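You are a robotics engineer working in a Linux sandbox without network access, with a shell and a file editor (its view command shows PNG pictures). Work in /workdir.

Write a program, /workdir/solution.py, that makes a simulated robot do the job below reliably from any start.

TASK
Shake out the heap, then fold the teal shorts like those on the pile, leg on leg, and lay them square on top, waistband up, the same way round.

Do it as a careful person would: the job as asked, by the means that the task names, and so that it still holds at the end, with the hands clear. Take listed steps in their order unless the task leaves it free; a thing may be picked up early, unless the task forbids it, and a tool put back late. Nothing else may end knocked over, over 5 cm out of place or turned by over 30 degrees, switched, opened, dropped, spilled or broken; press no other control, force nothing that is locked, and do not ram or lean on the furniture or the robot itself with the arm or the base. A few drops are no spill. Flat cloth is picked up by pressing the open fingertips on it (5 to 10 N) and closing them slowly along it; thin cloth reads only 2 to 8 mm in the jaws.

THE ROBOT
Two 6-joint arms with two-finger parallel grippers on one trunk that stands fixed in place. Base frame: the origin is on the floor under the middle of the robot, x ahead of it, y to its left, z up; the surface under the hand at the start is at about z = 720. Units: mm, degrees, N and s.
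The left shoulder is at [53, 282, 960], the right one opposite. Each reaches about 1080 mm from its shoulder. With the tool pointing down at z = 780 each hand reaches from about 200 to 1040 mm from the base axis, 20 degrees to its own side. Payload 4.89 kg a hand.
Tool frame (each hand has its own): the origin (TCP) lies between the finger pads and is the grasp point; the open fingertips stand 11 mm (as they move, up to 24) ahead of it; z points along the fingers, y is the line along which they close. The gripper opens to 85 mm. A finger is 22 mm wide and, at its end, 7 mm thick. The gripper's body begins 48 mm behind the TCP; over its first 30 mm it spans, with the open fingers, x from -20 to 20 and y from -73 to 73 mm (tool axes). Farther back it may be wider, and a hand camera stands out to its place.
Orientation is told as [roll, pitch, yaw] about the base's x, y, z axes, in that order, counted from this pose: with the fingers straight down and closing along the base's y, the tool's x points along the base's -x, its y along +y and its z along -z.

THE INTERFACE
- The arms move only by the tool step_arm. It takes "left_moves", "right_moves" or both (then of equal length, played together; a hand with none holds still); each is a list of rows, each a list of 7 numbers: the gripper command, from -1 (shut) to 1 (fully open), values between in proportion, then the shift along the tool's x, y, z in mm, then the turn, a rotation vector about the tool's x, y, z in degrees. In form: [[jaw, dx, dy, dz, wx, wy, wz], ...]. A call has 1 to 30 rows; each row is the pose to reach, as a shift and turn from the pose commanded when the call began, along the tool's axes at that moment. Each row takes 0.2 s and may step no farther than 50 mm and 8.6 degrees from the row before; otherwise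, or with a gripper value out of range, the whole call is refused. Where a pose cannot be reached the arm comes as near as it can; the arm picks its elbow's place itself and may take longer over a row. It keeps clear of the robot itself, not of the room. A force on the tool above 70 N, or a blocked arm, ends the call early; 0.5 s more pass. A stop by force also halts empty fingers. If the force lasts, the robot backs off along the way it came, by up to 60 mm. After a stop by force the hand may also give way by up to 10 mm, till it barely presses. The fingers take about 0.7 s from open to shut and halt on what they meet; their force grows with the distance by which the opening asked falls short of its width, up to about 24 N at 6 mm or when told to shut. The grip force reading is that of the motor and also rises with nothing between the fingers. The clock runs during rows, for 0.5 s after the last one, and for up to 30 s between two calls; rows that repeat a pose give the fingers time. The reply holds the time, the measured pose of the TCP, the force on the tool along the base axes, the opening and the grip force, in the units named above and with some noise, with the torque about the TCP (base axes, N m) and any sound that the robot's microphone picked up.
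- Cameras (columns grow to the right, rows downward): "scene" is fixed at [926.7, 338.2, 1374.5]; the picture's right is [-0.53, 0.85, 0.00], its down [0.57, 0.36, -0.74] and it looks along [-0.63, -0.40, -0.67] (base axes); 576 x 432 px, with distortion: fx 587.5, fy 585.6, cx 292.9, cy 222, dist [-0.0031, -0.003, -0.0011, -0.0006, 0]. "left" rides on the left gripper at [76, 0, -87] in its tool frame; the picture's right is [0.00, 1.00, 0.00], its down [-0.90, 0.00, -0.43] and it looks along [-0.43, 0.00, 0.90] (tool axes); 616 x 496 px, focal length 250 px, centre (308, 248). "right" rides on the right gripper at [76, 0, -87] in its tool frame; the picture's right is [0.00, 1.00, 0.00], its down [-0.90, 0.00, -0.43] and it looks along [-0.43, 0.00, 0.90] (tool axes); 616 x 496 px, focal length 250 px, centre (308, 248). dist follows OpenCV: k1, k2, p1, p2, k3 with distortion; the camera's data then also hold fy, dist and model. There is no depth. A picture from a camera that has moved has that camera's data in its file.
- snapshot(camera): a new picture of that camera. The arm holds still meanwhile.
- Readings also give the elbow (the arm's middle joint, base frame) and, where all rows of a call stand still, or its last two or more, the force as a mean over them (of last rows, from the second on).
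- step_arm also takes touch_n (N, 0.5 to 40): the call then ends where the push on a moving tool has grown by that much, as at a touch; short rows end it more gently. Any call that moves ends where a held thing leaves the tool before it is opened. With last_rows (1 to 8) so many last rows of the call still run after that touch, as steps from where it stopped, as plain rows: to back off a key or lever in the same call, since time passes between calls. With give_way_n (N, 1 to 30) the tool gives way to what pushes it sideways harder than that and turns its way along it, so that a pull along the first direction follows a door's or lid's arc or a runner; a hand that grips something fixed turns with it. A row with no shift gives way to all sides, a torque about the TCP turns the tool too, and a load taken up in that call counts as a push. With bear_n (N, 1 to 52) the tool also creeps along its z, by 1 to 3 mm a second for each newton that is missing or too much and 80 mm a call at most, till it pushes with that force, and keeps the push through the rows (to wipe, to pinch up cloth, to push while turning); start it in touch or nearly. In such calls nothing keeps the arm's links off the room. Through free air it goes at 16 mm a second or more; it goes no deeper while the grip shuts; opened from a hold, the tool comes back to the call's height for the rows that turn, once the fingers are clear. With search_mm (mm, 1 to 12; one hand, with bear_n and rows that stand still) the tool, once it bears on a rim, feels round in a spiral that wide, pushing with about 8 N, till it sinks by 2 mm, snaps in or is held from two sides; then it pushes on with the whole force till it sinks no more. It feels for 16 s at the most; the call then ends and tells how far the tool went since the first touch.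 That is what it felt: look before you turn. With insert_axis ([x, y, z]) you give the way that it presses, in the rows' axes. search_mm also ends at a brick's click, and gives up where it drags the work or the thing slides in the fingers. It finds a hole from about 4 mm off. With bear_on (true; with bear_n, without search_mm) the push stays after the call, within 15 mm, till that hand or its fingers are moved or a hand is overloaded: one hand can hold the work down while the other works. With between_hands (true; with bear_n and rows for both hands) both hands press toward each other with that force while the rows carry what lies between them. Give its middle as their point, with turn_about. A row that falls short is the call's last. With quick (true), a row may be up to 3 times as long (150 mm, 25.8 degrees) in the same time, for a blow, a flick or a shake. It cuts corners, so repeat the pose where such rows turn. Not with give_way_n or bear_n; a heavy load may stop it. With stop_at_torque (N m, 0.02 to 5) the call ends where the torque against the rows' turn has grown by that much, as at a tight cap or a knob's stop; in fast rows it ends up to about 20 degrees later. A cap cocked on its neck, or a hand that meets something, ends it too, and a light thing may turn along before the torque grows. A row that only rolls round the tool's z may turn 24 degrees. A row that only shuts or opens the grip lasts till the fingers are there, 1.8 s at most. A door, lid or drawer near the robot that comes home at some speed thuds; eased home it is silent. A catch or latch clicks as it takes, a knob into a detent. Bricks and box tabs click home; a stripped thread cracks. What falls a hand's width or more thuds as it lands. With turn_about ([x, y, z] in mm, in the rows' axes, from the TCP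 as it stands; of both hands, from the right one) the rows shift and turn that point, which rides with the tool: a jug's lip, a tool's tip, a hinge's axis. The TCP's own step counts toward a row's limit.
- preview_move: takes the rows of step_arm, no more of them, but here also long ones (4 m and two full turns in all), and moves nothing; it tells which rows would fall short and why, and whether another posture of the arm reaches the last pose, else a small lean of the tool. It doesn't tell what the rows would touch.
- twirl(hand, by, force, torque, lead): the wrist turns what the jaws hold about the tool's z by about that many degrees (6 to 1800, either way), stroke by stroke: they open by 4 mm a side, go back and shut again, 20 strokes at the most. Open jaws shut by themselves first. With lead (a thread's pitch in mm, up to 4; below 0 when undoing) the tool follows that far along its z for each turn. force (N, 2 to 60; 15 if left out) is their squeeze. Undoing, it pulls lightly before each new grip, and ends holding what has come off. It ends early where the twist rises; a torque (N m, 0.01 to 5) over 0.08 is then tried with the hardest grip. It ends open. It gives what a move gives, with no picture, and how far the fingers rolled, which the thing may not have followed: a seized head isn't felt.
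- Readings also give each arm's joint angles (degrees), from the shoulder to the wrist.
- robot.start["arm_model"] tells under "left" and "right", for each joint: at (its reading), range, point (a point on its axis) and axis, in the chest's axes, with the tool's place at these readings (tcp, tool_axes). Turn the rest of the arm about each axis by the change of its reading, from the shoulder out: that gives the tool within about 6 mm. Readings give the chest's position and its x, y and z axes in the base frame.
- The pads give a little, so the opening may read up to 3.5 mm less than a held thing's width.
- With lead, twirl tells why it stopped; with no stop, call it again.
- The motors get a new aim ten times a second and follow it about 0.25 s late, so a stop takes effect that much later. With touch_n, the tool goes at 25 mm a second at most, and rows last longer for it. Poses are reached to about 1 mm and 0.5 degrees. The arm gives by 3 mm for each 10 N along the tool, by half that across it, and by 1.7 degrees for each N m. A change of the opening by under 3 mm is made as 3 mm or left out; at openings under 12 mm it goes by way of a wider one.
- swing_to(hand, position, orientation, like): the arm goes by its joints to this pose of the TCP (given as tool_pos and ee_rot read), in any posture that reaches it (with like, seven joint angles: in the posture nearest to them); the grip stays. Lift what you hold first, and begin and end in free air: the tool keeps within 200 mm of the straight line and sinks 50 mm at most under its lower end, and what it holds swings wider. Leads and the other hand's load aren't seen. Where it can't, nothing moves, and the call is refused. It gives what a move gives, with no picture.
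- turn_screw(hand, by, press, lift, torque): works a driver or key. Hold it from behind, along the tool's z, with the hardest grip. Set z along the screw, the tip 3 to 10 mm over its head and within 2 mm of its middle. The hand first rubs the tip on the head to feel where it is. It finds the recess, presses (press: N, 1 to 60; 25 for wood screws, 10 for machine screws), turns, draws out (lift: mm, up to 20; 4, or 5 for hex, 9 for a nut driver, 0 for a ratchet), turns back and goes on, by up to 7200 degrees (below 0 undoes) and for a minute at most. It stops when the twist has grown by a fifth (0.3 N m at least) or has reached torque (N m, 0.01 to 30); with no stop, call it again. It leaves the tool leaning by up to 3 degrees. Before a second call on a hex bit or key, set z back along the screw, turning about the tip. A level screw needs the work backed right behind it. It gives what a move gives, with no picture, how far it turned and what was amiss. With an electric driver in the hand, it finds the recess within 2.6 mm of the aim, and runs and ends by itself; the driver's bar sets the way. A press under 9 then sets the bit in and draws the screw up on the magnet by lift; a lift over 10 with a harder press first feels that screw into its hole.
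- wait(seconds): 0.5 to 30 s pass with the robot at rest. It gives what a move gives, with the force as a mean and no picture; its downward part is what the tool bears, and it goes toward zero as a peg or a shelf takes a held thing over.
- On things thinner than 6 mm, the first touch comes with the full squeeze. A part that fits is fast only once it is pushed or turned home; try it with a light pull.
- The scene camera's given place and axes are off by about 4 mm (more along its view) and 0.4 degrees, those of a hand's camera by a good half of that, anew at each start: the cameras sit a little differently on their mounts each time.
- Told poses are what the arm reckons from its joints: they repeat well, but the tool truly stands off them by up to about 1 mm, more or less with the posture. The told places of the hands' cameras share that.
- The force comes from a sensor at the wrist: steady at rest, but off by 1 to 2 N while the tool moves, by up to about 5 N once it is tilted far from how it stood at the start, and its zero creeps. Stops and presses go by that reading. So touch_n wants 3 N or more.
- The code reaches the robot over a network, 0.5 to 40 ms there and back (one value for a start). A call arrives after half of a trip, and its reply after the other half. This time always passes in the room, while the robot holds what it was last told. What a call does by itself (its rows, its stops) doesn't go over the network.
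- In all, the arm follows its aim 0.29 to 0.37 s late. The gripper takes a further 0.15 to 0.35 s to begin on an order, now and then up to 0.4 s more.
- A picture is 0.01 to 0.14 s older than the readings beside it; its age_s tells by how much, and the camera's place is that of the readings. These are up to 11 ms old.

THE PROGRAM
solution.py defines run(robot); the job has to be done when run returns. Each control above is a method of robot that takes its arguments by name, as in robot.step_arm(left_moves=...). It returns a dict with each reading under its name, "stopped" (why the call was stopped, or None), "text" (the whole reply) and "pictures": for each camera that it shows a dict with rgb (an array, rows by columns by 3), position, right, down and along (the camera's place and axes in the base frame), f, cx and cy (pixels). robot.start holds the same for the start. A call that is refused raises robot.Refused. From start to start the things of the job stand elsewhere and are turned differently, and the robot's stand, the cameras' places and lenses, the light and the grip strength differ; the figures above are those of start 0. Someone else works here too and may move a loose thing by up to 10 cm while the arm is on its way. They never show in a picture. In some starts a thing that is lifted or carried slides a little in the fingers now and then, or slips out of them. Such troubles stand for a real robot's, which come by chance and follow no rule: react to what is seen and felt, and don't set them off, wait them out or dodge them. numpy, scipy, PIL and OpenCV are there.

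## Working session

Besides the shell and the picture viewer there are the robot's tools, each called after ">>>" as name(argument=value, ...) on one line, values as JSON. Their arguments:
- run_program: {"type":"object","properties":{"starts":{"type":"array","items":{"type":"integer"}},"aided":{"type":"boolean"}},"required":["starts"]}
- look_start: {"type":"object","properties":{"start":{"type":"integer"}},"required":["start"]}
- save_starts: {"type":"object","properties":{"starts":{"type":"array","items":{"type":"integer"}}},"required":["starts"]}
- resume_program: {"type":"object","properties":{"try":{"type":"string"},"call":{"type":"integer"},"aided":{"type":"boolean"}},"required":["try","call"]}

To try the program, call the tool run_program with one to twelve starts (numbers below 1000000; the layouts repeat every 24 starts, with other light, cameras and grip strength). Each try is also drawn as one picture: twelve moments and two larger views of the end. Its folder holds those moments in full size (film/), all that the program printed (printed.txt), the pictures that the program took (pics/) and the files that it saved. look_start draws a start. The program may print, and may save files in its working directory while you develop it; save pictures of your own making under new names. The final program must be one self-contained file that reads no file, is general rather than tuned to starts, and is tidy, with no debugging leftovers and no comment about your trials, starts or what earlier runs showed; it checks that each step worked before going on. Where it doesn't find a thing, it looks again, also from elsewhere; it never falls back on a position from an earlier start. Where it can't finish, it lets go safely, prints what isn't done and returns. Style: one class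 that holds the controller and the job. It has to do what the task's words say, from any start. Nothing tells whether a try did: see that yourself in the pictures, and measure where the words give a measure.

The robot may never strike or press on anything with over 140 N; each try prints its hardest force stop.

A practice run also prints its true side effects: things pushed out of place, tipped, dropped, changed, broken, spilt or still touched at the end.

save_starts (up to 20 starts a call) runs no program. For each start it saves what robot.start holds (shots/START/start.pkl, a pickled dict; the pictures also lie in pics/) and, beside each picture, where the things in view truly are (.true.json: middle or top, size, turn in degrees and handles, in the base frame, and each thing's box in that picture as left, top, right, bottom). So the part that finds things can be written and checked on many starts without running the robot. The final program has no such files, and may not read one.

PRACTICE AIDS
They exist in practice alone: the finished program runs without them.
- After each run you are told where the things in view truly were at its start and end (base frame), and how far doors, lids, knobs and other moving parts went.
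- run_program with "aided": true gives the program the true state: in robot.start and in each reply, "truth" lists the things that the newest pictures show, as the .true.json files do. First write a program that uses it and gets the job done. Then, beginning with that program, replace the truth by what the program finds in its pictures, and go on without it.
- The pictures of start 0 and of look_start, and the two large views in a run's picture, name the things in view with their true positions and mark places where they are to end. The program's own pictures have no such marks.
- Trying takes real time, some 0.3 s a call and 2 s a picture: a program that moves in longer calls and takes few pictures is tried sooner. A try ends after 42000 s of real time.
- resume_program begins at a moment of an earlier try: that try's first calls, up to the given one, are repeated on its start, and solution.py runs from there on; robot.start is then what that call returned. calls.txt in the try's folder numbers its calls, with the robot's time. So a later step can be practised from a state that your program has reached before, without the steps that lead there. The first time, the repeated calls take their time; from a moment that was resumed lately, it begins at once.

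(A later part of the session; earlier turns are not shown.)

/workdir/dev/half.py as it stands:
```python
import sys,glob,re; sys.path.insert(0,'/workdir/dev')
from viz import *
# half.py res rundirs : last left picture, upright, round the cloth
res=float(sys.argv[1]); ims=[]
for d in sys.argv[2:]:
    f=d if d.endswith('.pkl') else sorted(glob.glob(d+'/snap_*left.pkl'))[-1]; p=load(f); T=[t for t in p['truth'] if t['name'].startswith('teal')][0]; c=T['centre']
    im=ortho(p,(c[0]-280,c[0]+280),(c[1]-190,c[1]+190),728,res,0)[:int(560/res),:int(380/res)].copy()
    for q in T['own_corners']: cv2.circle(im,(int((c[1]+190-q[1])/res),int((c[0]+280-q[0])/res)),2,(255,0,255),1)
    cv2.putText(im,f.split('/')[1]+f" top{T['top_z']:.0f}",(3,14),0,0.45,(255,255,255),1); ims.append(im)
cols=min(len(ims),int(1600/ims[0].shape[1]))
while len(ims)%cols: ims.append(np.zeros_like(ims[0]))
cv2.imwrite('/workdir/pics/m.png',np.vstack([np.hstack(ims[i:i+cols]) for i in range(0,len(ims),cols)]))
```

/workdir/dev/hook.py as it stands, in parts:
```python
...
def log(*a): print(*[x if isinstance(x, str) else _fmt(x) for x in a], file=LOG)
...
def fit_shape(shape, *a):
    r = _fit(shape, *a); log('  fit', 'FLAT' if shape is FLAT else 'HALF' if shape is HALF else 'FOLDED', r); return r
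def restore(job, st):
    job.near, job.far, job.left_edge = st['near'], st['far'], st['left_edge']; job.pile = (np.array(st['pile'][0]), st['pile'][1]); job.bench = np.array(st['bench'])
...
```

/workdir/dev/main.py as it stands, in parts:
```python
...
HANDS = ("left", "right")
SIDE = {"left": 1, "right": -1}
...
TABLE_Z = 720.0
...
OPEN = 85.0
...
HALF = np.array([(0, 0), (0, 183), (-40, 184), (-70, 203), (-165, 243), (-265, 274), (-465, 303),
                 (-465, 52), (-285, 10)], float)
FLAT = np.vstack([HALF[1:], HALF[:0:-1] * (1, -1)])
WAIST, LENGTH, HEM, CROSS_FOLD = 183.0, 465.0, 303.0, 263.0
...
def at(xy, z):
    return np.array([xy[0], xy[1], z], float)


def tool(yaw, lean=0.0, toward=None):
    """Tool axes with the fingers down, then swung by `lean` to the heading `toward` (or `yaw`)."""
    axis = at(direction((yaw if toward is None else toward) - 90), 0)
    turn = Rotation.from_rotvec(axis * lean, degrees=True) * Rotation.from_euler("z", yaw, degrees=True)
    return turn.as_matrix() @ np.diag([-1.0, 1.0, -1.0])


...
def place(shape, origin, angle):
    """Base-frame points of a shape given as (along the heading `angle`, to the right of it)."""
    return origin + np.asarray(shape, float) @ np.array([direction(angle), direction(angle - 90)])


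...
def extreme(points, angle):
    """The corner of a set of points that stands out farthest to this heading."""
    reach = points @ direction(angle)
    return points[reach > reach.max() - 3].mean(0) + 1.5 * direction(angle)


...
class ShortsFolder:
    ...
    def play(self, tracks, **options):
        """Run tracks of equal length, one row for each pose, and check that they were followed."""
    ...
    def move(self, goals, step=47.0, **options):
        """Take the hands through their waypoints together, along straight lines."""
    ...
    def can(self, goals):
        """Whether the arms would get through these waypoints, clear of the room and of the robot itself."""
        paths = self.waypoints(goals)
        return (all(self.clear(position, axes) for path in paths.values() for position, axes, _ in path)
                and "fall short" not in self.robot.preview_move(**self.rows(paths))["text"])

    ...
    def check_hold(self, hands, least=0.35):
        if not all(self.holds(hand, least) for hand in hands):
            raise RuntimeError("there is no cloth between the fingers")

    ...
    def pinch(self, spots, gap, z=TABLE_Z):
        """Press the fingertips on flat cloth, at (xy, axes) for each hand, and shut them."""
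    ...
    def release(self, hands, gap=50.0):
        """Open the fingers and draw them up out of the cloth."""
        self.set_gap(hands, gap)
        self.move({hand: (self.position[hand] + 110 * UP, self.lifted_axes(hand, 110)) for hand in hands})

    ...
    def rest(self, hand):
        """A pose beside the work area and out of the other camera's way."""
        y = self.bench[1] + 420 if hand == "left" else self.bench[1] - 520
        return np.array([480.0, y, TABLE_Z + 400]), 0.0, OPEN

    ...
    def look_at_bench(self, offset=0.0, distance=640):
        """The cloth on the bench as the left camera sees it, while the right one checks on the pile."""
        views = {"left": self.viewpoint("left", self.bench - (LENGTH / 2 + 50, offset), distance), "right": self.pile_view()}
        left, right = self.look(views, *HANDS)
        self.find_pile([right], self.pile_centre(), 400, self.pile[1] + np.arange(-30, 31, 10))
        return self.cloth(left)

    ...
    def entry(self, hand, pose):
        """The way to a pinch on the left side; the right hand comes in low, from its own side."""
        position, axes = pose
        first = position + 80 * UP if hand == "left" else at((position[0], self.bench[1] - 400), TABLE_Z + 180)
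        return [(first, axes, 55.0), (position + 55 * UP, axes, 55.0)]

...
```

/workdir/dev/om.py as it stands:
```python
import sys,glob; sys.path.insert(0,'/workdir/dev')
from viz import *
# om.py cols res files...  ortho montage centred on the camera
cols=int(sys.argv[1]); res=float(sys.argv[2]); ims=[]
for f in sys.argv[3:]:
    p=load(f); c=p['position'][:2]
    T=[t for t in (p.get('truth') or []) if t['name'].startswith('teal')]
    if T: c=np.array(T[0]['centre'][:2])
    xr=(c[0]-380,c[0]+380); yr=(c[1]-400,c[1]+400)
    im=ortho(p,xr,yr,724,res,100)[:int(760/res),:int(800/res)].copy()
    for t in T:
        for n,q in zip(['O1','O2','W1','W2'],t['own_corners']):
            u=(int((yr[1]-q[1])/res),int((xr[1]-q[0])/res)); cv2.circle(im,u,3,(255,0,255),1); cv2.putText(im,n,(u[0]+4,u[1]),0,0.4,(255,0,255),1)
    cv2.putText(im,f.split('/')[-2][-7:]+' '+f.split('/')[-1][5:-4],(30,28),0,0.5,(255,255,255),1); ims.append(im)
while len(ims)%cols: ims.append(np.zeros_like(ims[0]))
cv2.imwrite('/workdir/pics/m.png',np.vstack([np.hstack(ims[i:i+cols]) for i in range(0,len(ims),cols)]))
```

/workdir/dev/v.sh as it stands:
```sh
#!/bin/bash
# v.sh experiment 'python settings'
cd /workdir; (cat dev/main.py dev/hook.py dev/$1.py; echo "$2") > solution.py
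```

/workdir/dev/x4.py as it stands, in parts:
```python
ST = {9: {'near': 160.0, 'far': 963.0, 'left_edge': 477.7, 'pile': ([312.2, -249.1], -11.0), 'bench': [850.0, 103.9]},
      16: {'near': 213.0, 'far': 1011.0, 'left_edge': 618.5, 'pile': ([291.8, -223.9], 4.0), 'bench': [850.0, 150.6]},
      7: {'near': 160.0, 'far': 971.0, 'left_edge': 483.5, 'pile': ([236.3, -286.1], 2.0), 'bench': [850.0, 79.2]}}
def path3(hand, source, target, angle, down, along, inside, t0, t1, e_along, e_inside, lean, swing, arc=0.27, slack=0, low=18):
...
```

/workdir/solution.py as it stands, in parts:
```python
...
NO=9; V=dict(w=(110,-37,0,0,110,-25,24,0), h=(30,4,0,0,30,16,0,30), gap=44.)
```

>>> resume_program(try="022_start9", call=61, aided=true)

```text
start 9: the program ran to its end; ended at 161 s after 5 calls; force stops 0; side effects: none; picture: runs/028_start9/film.png
truly, at the start (base frame, mm): teal shorts middle [534.0, -93.0, 752.0], its own corners (two of the hem, then the upper outer ends) [[554.0, -47.0, 721.0], [443.0, -34.0, 721.0], [404.0, -143.0, 725.0], [535.0, -192.0, 723.0]], the middle of its top edge [452.0, -102.0, 721.0], 18% lying open; folded grey shorts middle [417.0, -421.0, 744.0], turned -101.0 degrees; folded blue shorts middle [409.0, -416.0, 728.0], turned -102.0 degrees
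truly, at the end (base frame, mm): teal shorts middle [636.0, 107.0, 724.0], its own corners (two of the hem, then the upper outer ends) [[406.0, 391.0, 737.0], [413.0, -173.0, 731.0], [860.0, -80.0, 733.0], [857.0, 287.0, 727.0]], the middle of its top edge [869.0, 108.0, 725.0], 91% lying open
EXC an arm fell short of its goal
```

```bash
cd /workdir; dev/v.sh x4 "NO=9; V=dict(w=(110,-37,0,0,110,-25,24,0), h=(30,4,0,0,30,16,0,30), gap=44.)"
```

```text
(no output)
```

>>> resume_program(try="022_start9", call=61, aided=true)

```text
start 9: the program ran to its end; ended at 162 s after 5 calls; force stops 0; side effects: none; picture: runs/029_start9/film.png
truly, at the start (base frame, mm): teal shorts middle [534.0, -93.0, 752.0], its own corners (two of the hem, then the upper outer ends) [[554.0, -47.0, 721.0], [443.0, -34.0, 721.0], [404.0, -143.0, 725.0], [535.0, -192.0, 723.0]], the middle of its top edge [452.0, -102.0, 721.0], 18% lying open; folded grey shorts middle [417.0, -421.0, 744.0], turned -101.0 degrees; folded blue shorts middle [409.0, -416.0, 728.0], turned -102.0 degrees
truly, at the end (base frame, mm): teal shorts middle [636.0, 107.0, 724.0], its own corners (two of the hem, then the upper outer ends) [[406.0, 391.0, 737.0], [413.0, -173.0, 731.0], [860.0, -80.0, 733.0], [857.0, 287.0, 727.0]], the middle of its top edge [869.0, 108.0, 725.0], 91% lying open
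EXC an arm fell short of its goal
```

```bash
cd /workdir; grep -hE "can|bear|HALF|RAISED|Error|!!" runs/02[789]*/log.txt | cut -c1-170; python3 dev/half.py 1.3 runs/02[789]_*
```

```text
can False
  !!  None right hand out of reach, approached as far as the arm can: row 26 (row 26: the arm would meet the other arm; short by 26.0 mm and 0.0 degrees)
    raise RuntimeError("an arm fell short of its goal")
RuntimeError: an arm fell short of its goal
can False
  !!  None right hand out of reach, approached as far as the arm can: row 24 (row 24: the arm would meet the other arm; short by 38.0 mm and 0.0 degrees)
    raise RuntimeError("an arm fell short of its goal")
RuntimeError: an arm fell short of its goal
can False
  !!  None right hand out of reach, approached as far as the arm can: row 26 (row 26: the arm would meet the other arm; short by 23.0 mm and 0.0 degrees)
    raise RuntimeError("an arm fell short of its goal")
RuntimeError: an arm fell short of its goal
```

View /workdir/pics/m.png

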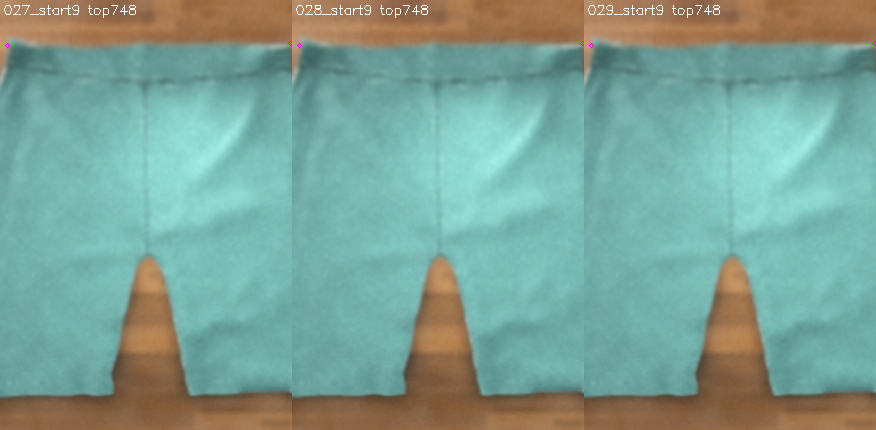

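```bash
cd /workdir; tail -3 runs/024_start9/calls.txt; cat >> dev/x4.py <<'EOF'
def brush_job(job):
    restore(job, ST[NO]); log('VARIANT', repr(V))
    origin, angle, _ = fit_shape(HALF, job.look_at_bench(HEM / 2, 480), job.bench, 0.)
    job.move({'left': job.rest('left')})
    axes = tool(angle + 90, V['lean'], angle - 90); ahead = 11 if V['gap'] > 80 else 24
    for down in V['at']:
        edge = np.interp(down, -HALF[1:7, 0], HALF[1:7, 1])
        def P(out, h): return at(place([(-down, edge + out)], origin, angle)[0], TABLE_Z + h) - ahead * axes[:, 2], axes, V['gap']
        job.move({'right': [P(-110, 70), P(-100, V['z'] + 8), P(-95, V['z'])]})
        job.move({'right': [P(5, V['z']), P(25, 50)]}, step=25)
        log('F', np.array(job.reading['right_ft_force']))
    fit_shape(HALF, job.look_at_bench(HEM / 2, 480), job.bench, 0.)
def auto_job(job):
    restore(job, ST[NO]); log('VARIANT', repr(V))
    cloth = job.look_at_bench(); _, angle, _ = fit_shape(FLAT, cloth, job.bench, 0.)
    waist = extreme(cloth, angle + 40), extreme(cloth, angle - 40), angle, 1
    hem = extreme(cloth, angle + 140), extreme(cloth, angle - 140), angle, -1
    a, b = V['at']; wi = 183 - np.interp(a, -HALF[1:7, 0], HALF[1:7, 1]); hi = 303 - np.interp(465 - b, -HALF[1:7, 0], HALF[1:7, 1])
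    for skew, lean, swing, wl in ((0, 0, 30, 24), (0, 15, 30, 24), (0, 27, 25, 24), (0, 27, 25, 33), (30, 27, 25, 24), (55, 27, 25, 24), (55, 33, 25, 33), (80, 33, 25, 24)):
        plan = {'left': path3('left', *waist, a, wi, 0, 0, a, wi + 12, wl, 0), 'right': path3('right', *hem, b, hi + skew * .1, skew, -skew * V.get('mirror', 1), b, hi + 12, lean, swing)}
        if job.can({hand: job.entry(hand, path[0]) + path for hand, (_, path) in plan.items()}): break
    else: return log('can none')
    log('can', skew, lean, swing, wl)
    job.move({hand: job.entry(hand, path[0]) for hand, (_, path) in plan.items()})
    job.pinch({hand: (spot, path[0][1]) for hand, (spot, path) in plan.items()}, 44.)
    job.move({hand: path[1:] for hand, (_, path) in plan.items()})
    job.check_hold(HANDS); job.release(HANDS)
    fit_shape(HALF, job.look_at_bench(HEM / 2, 480), job.bench, 0.)
EOF
dev/v.sh x4 "NO=9; V=dict(at=(85,80)); dev_job=auto_job"
```

```text
72 175.6 s step_arm
73 175.6 s snapshot
74 175.7 s snapshot
```

>>> resume_program(try="022_start9", call=61, aided=true)

```text
start 9: the program ran to its end; ended at 179 s after 14 calls; force stops 0; side effects: none; picture: runs/030_start9/film.png
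truly, at the start (base frame, mm): teal shorts middle [534.0, -93.0, 752.0], its own corners (two of the hem, then the upper outer ends) [[554.0, -47.0, 721.0], [443.0, -34.0, 721.0], [404.0, -143.0, 725.0], [535.0, -192.0, 723.0]], the middle of its top edge [452.0, -102.0, 721.0], 18% lying open; folded grey shorts middle [417.0, -421.0, 744.0], turned -101.0 degrees; folded blue shorts middle [409.0, -416.0, 728.0], turned -102.0 degrees
truly, at the end (base frame, mm): teal shorts middle [637.0, -30.0, 728.0], its own corners (two of the hem, then the upper outer ends) [[425.0, -143.0, 761.0], [415.0, -173.0, 730.0], [864.0, -73.0, 725.0], [839.0, -94.0, 746.0]], the middle of its top edge [869.0, 84.0, 744.0], 45% lying open; folded grey shorts middle [417.0, -421.0, 744.0], turned -101.0 degrees; folded blue shorts middle [409.0, -416.0, 728.0], turned -102.0 degrees
```

```bash
cd /workdir; cat >> dev/x4.py <<'EOF'
plain_job = dev_job
EOF
dev/v.sh x4 "NO=9
def dev_job(job):
    global V
    V=dict(w=(22,-3,0,0,22,10,24,0), h=(25,0,0,0,25,12,0,30), gap=44.); plain_job(job)
    V=dict(at=(150,320),lean=0,gap=85.,z=12); brush_job(job)"
```

```text
(no output)
```

>>> resume_program(try="022_start9", call=61, aided=true)

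```text
start 9: the program ran to its end; ended at 195 s after 24 calls; force stops 0; side effects: none; picture: runs/031_start9/film.png
truly, at the start (base frame, mm): teal shorts middle [534.0, -93.0, 752.0], its own corners (two of the hem, then the upper outer ends) [[554.0, -47.0, 721.0], [443.0, -34.0, 721.0], [404.0, -143.0, 725.0], [535.0, -192.0, 723.0]], the middle of its top edge [452.0, -102.0, 721.0], 18% lying open; folded grey shorts middle [417.0, -421.0, 744.0], turned -101.0 degrees; folded blue shorts middle [409.0, -416.0, 728.0], turned -102.0 degrees
truly, at the end (base frame, mm): teal shorts middle [636.0, -45.0, 728.0], its own corners (two of the hem, then the upper outer ends) [[401.0, -201.0, 734.0], [417.0, -177.0, 726.0], [872.0, -73.0, 722.0], [843.0, -115.0, 742.0]], the middle of its top edge [867.0, 56.0, 747.0], 48% lying open; folded grey shorts middle [417.0, -421.0, 744.0], turned -101.0 degrees; folded blue shorts middle [409.0, -416.0, 728.0], turned -102.0 degrees
```

```bash
cd /workdir; grep -hE "^can|bear|HALF|RAISED|Error|!!|^F" runs/03[01]*/log.txt | cut -c1-170; python3 dev/half.py 1.3 runs/03[01]_*
```

```text
can 0 15 30 24
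  bear l [770, 306, 748] F[-1, 2, 7] w4.0 r [471, 378, 748] F[1, 0, 8] w4.0
  fit HALF ([874, 97], -1.93, 20)
can True
  bear l [834, 283, 749] F[0, 0, 8] w4.0 r [419, 390, 746] F[0, -1, 7] w2.5
  fit HALF ([862, 113], 0.27, 17)
  fit HALF ([862, 113], 0.25, 17)
F [0, 0, 0]
F [0, 0, -1]
  fit HALF ([873, 77], -1.22, 23)
```

View /workdir/pics/m.png

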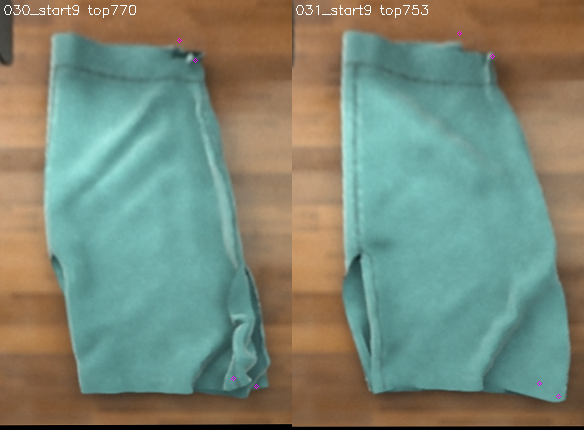

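```bash
cd /workdir; sed -n 70,80p runs/031_start9/calls.txt; cat >> dev/x4.py <<'EOF'
def brush2(job):
    restore(job, ST[NO]); log('VARIANT', repr(V)); origin, angle = np.array(V['pose'][:2], float), V['pose'][2]
    job.move({'left': job.rest('left')})
    axes = tool(angle + 90, V['lean'], angle - 90); ahead = 11 if V['gap'] > 80 else 24
    for down in V['at']:
        edge = np.interp(down, -HALF[1:7, 0], HALF[1:7, 1])
        def P(out, h): return at(place([(-down, edge + out)], origin, angle)[0], TABLE_Z + h) - ahead * axes[:, 2], axes, V['gap']
        z = V['path'][0][1]
        job.move({'right': [P(-115, 70), P(-105, z + 8), P(*V['path'][0])]})
        job.move({'right': [P(*q) for q in V['path'][1:]]}, step=V.get('step', 25))
    fit_shape(HALF, job.look_at_bench(HEM / 2, 480), job.bench, 0.)
EOF
dev/v.sh x4 "NO=9; V=dict(pose=(862,113,0.3),at=(230,),lean=30,gap=85.,path=[(-95,14),(-55,14),(-30,25),(0,55)]); dev_job=brush2"
```

```text
70 171.8 s step_arm
71 173.0 s step_arm
72 175.4 s step_arm
73 175.4 s snapshot
74 175.5 s snapshot
75 176.7 s step_arm
76 176.7 s snapshot
77 176.7 s snapshot
78 180.3 s step_arm
79 184.1 s step_arm
80 186.3 s step_arm
```

>>> resume_program(try="031_start9", call=72, aided=true)

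```text
start 9: the program ran to its end; ended at 189 s after 6 calls; force stops 0; side effects: none; picture: runs/032_start9/film.png
truly, at the start (base frame, mm): teal shorts middle [534.0, -93.0, 752.0], its own corners (two of the hem, then the upper outer ends) [[554.0, -47.0, 721.0], [443.0, -34.0, 721.0], [404.0, -143.0, 725.0], [535.0, -192.0, 723.0]], the middle of its top edge [452.0, -102.0, 721.0], 18% lying open; folded grey shorts middle [417.0, -421.0, 744.0], turned -101.0 degrees; folded blue shorts middle [409.0, -416.0, 728.0], turned -102.0 degrees
truly, at the end (base frame, mm): teal shorts middle [637.0, -28.0, 727.0], its own corners (two of the hem, then the upper outer ends) [[406.0, -187.0, 733.0], [418.0, -176.0, 726.0], [874.0, -70.0, 723.0], [846.0, -79.0, 747.0]], the middle of its top edge [872.0, 92.0, 742.0], 46% lying open; folded grey shorts middle [417.0, -421.0, 744.0], turned -101.0 degrees; folded blue shorts middle [409.0, -416.0, 728.0], turned -102.0 degrees
```

```bash
cd /workdir; dev/v.sh x4 "NO=9; V=dict(pose=(862,113,0.3),at=(230,),lean=0,gap=85.,path=[(-95,16),(-25,16),(0,45)],step=47); dev_job=brush2"
```

```text
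(no output)
```

>>> resume_program(try="031_start9", call=72, aided=true)

```text
start 9: the program ran to its end; ended at 188 s after 6 calls; force stops 0; side effects: none; picture: runs/033_start9/film.png
truly, at the start (base frame, mm): teal shorts middle [534.0, -93.0, 752.0], its own corners (two of the hem, then the upper outer ends) [[554.0, -47.0, 721.0], [443.0, -34.0, 721.0], [404.0, -143.0, 725.0], [535.0, -192.0, 723.0]], the middle of its top edge [452.0, -102.0, 721.0], 18% lying open; folded grey shorts middle [417.0, -421.0, 744.0], turned -101.0 degrees; folded blue shorts middle [409.0, -416.0, 728.0], turned -102.0 degrees
truly, at the end (base frame, mm): teal shorts middle [637.0, -25.0, 727.0], its own corners (two of the hem, then the upper outer ends) [[407.0, -185.0, 733.0], [418.0, -176.0, 727.0], [874.0, -67.0, 723.0], [844.0, -71.0, 750.0]], the middle of its top edge [872.0, 96.0, 740.0], 46% lying open; folded grey shorts middle [417.0, -421.0, 744.0], turned -101.0 degrees; folded blue shorts middle [409.0, -416.0, 728.0], turned -102.0 degrees
```

```bash
cd /workdir; grep -hE "^can|bear|HALF|RAISED|Error|!!|^F|truth" runs/03[23]*/log.txt | cut -c1-170; python3 dev/half.py 1.3 runs/03[23]_*
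```

```text
  snap 1 t=188.6 truth [[406, -187, 733], [418, -176, 726], [874, -70, 723], [846, -79, 747]] 0.46 756.0
  snap 2 t=188.6 truth [[406, -187, 733], [418, -176, 726], [874, -70, 723], [846, -79, 747]] 0.46 756.0
  fit HALF ([866, 104], -0.80, 15)
  snap 1 t=187.8 truth [[407, -185, 733], [418, -176, 727], [874, -67, 723], [844, -71, 750]] 0.46 758.0
  snap 2 t=187.8 truth [[407, -185, 733], [418, -176, 727], [874, -67, 723], [844, -71, 750]] 0.46 758.0
  fit HALF ([864, 109], -0.38, 14)
```

View /workdir/pics/m.png

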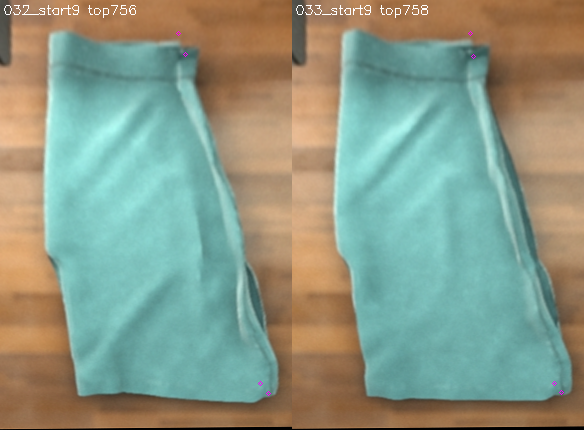

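```bash
cd /workdir; cat >> dev/x4.py <<'EOF'
def brush3(job):
    restore(job, ST[NO]); log('VARIANT', repr(V)); origin, angle = np.array(V['pose'][:2], float), V['pose'][2]
    def P(hand, down, out, h, lean=0):
        axes = tool(angle - SIDE[hand] * 90, lean, angle + SIDE[hand] * 90)
        return at(place([(-down, out)], origin, angle)[0], TABLE_Z + h) - 11 * axes[:, 2], axes, OPEN
    for hold, down in V['at']:
        edge = np.interp(down, -HALF[1:7, 0], HALF[1:7, 1]); z = V['z']; first = max(edge - 95, V['least']); L = V['lean']
        job.move({'left': [P('left', hold, 25, 60, -L), P('left', hold, 25, 10, -L)], 'right': [P('right', down, first, 60, -L), P('right', down, first, z + 10, -L)]})
        job.play({'left': [(job.position['left'], job.axes['left'], OPEN)] * 2}, bear_n=5, bear_on=True)
        job.move({'right': [P('right', down, first, z, -L), P('right', down, edge + 15, z, -L), P('right', down, edge + 25, 60, -L)]}, step=30)
        log('F', np.array(job.reading['left_ft_force']), np.array(job.reading['left_tool_pos']))
        job.move({'left': P('left', hold, 25, 60, -L)})
    fit_shape(HALF, job.look_at_bench(HEM / 2, 480), job.bench, 0.)
EOF
dev/v.sh x4 "NO=9; V=dict(pose=(862,113,0.3),at=((240,260),(170,90)),z=10,least=130,lean=15); dev_job=brush3"
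```

```text
(no output)
```

>>> resume_program(try="031_start9", call=72, aided=true)

```text
start 9: the program ran to its end; ended at 193 s after 11 calls; force stops 0; side effects: none; picture: runs/034_start9/film.png
truly, at the start (base frame, mm): teal shorts middle [534.0, -93.0, 752.0], its own corners (two of the hem, then the upper outer ends) [[554.0, -47.0, 721.0], [443.0, -34.0, 721.0], [404.0, -143.0, 725.0], [535.0, -192.0, 723.0]], the middle of its top edge [452.0, -102.0, 721.0], 18% lying open; folded grey shorts middle [417.0, -421.0, 744.0], turned -101.0 degrees; folded blue shorts middle [409.0, -416.0, 728.0], turned -102.0 degrees
truly, at the end (base frame, mm): teal shorts middle [640.0, -60.0, 727.0], its own corners (two of the hem, then the upper outer ends) [[389.0, -179.0, 730.0], [404.0, -171.0, 726.0], [868.0, -137.0, 722.0], [839.0, -163.0, 742.0]], the middle of its top edge [881.0, 6.0, 747.0], 46% lying open; folded grey shorts middle [417.0, -421.0, 744.0], turned -101.0 degrees; folded blue shorts middle [409.0, -416.0, 728.0], turned -102.0 degrees
```

```bash
cd /workdir; dev/v.sh x4 "NO=9; V=dict(pose=(862,113,0.3),at=(270,110),lean=0,gap=85.,path=[(-95,16),(-40,16),(-10,13),(15,13),(25,45)],step=47); dev_job=brush2"
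```

```text
(no output)
```

>>> resume_program(try="031_start9", call=72, aided=true)

```text
start 9: the program ran to its end; ended at 193 s after 8 calls; force stops 0; side effects: none; picture: runs/035_start9/film.png
truly, at the start (base frame, mm): teal shorts middle [534.0, -93.0, 752.0], its own corners (two of the hem, then the upper outer ends) [[554.0, -47.0, 721.0], [443.0, -34.0, 721.0], [404.0, -143.0, 725.0], [535.0, -192.0, 723.0]], the middle of its top edge [452.0, -102.0, 721.0], 18% lying open; folded grey shorts middle [417.0, -421.0, 744.0], turned -101.0 degrees; folded blue shorts middle [409.0, -416.0, 728.0], turned -102.0 degrees
truly, at the end (base frame, mm): teal shorts middle [637.0, -41.0, 727.0], its own corners (two of the hem, then the upper outer ends) [[402.0, -198.0, 735.0], [418.0, -177.0, 727.0], [873.0, -75.0, 723.0], [842.0, -123.0, 740.0]], the middle of its top edge [872.0, 54.0, 743.0], 48% lying open; folded grey shorts middle [417.0, -421.0, 744.0], turned -101.0 degrees; folded blue shorts middle [409.0, -416.0, 728.0], turned -102.0 degrees
```

```bash
cd /workdir; grep -hE "^can|bear|HALF|RAISED|Error|!!|^F|snap 1" runs/03[45]*/log.txt | cut -c1-170; python3 dev/half.py 1.3 runs/03[45]_*
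```

```text
  bear l [622, 90, 738] F[1, 1, 1] w85.2
F [1, 2, 5] [623, 90, 736]
  bear l [692, 90, 737] F[0, 1, 4] w85.2
F [-1, 1, 4] [692, 88, 733]
  snap 1 t=192.4 truth [[389, -179, 730], [404, -171, 726], [868, -137, 722], [839, -163, 742]] 0.46 750.0
  fit HALF ([891, 21], -12, 16)
  snap 1 t=193.1 truth [[402, -198, 735], [418, -177, 727], [873, -75, 723], [842, -123, 740]] 0.48 754.0
  fit HALF ([874, 80], -2.42, 24)
```

View /workdir/pics/m.png

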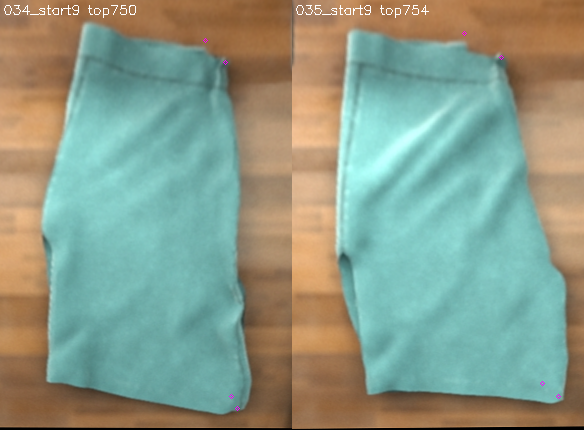

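```bash
cd /workdir; R=runs/022_start; grep -B6 -A2 "88 N" ${R}0/log.txt | cut -c1-200 | head -14; python3 dev/om.py 7 3.5 $(for s in 0 14 2 21 22 12 4; do ls ${R}$s/snap_*__left.pkl | head -5; done | grep -v -E "start4/snap_(1[5-9]|2)|start0/snap_(1[5-9]|2)|start21/snap_(1[5-9]|2)|start2/snap_(1[7-9]|2)" | head -28)
```

```text
102.7-105.6 shake ((left, right)) -> None w (3.60, 2.50)
97.9-114.4 lay_by_ends (570, False) -> None
87.9-114.4 take_both_legs (<(43624, 2)>) -> None
  snap 10 t=117.7 truth [[299, 555, 726], [306, -16, 739], [758, 105, 726], [685, 453, 721]] 0.74 769.0
  snap 11 t=117.7 truth [[299, 555, 726], [306, -16, 739], [758, 105, 726], [685, 453, 721]] 0.74 769.0
117.7-117.7 find_waist (<(44843, 2)>) -> None
  !! pinch_tips stopped in row 3 (left hand): the force on the tool passed its limit at 88 N (the readings are from after the stop); the commanded pose is now the measured one
  bear l [319, 570, 746] F[0, 0, 4] w3.2 r [305, -21, 748] F[0, 0, 2] w2.5
117.7-123.9 pinch_tips RAISED stopped in row 3 (left hand): the force on the tool passed its limit at 88 N (the readings are from after the stop); the commanded pose is now the measured one
117.7-123.9 take_both_legs RAISED stopped in row 3 (left hand): the force on the tool passed its limit at 88 N (the readings are from after the stop); the commanded pose is now the measured one
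123.9-136.2 let_go () -> None
  snap 12 t=139.2 truth [[641, 423, 745], [576, 40, 723], [707, 97, 723], [694, 471, 730]] 0.3 793.0
```

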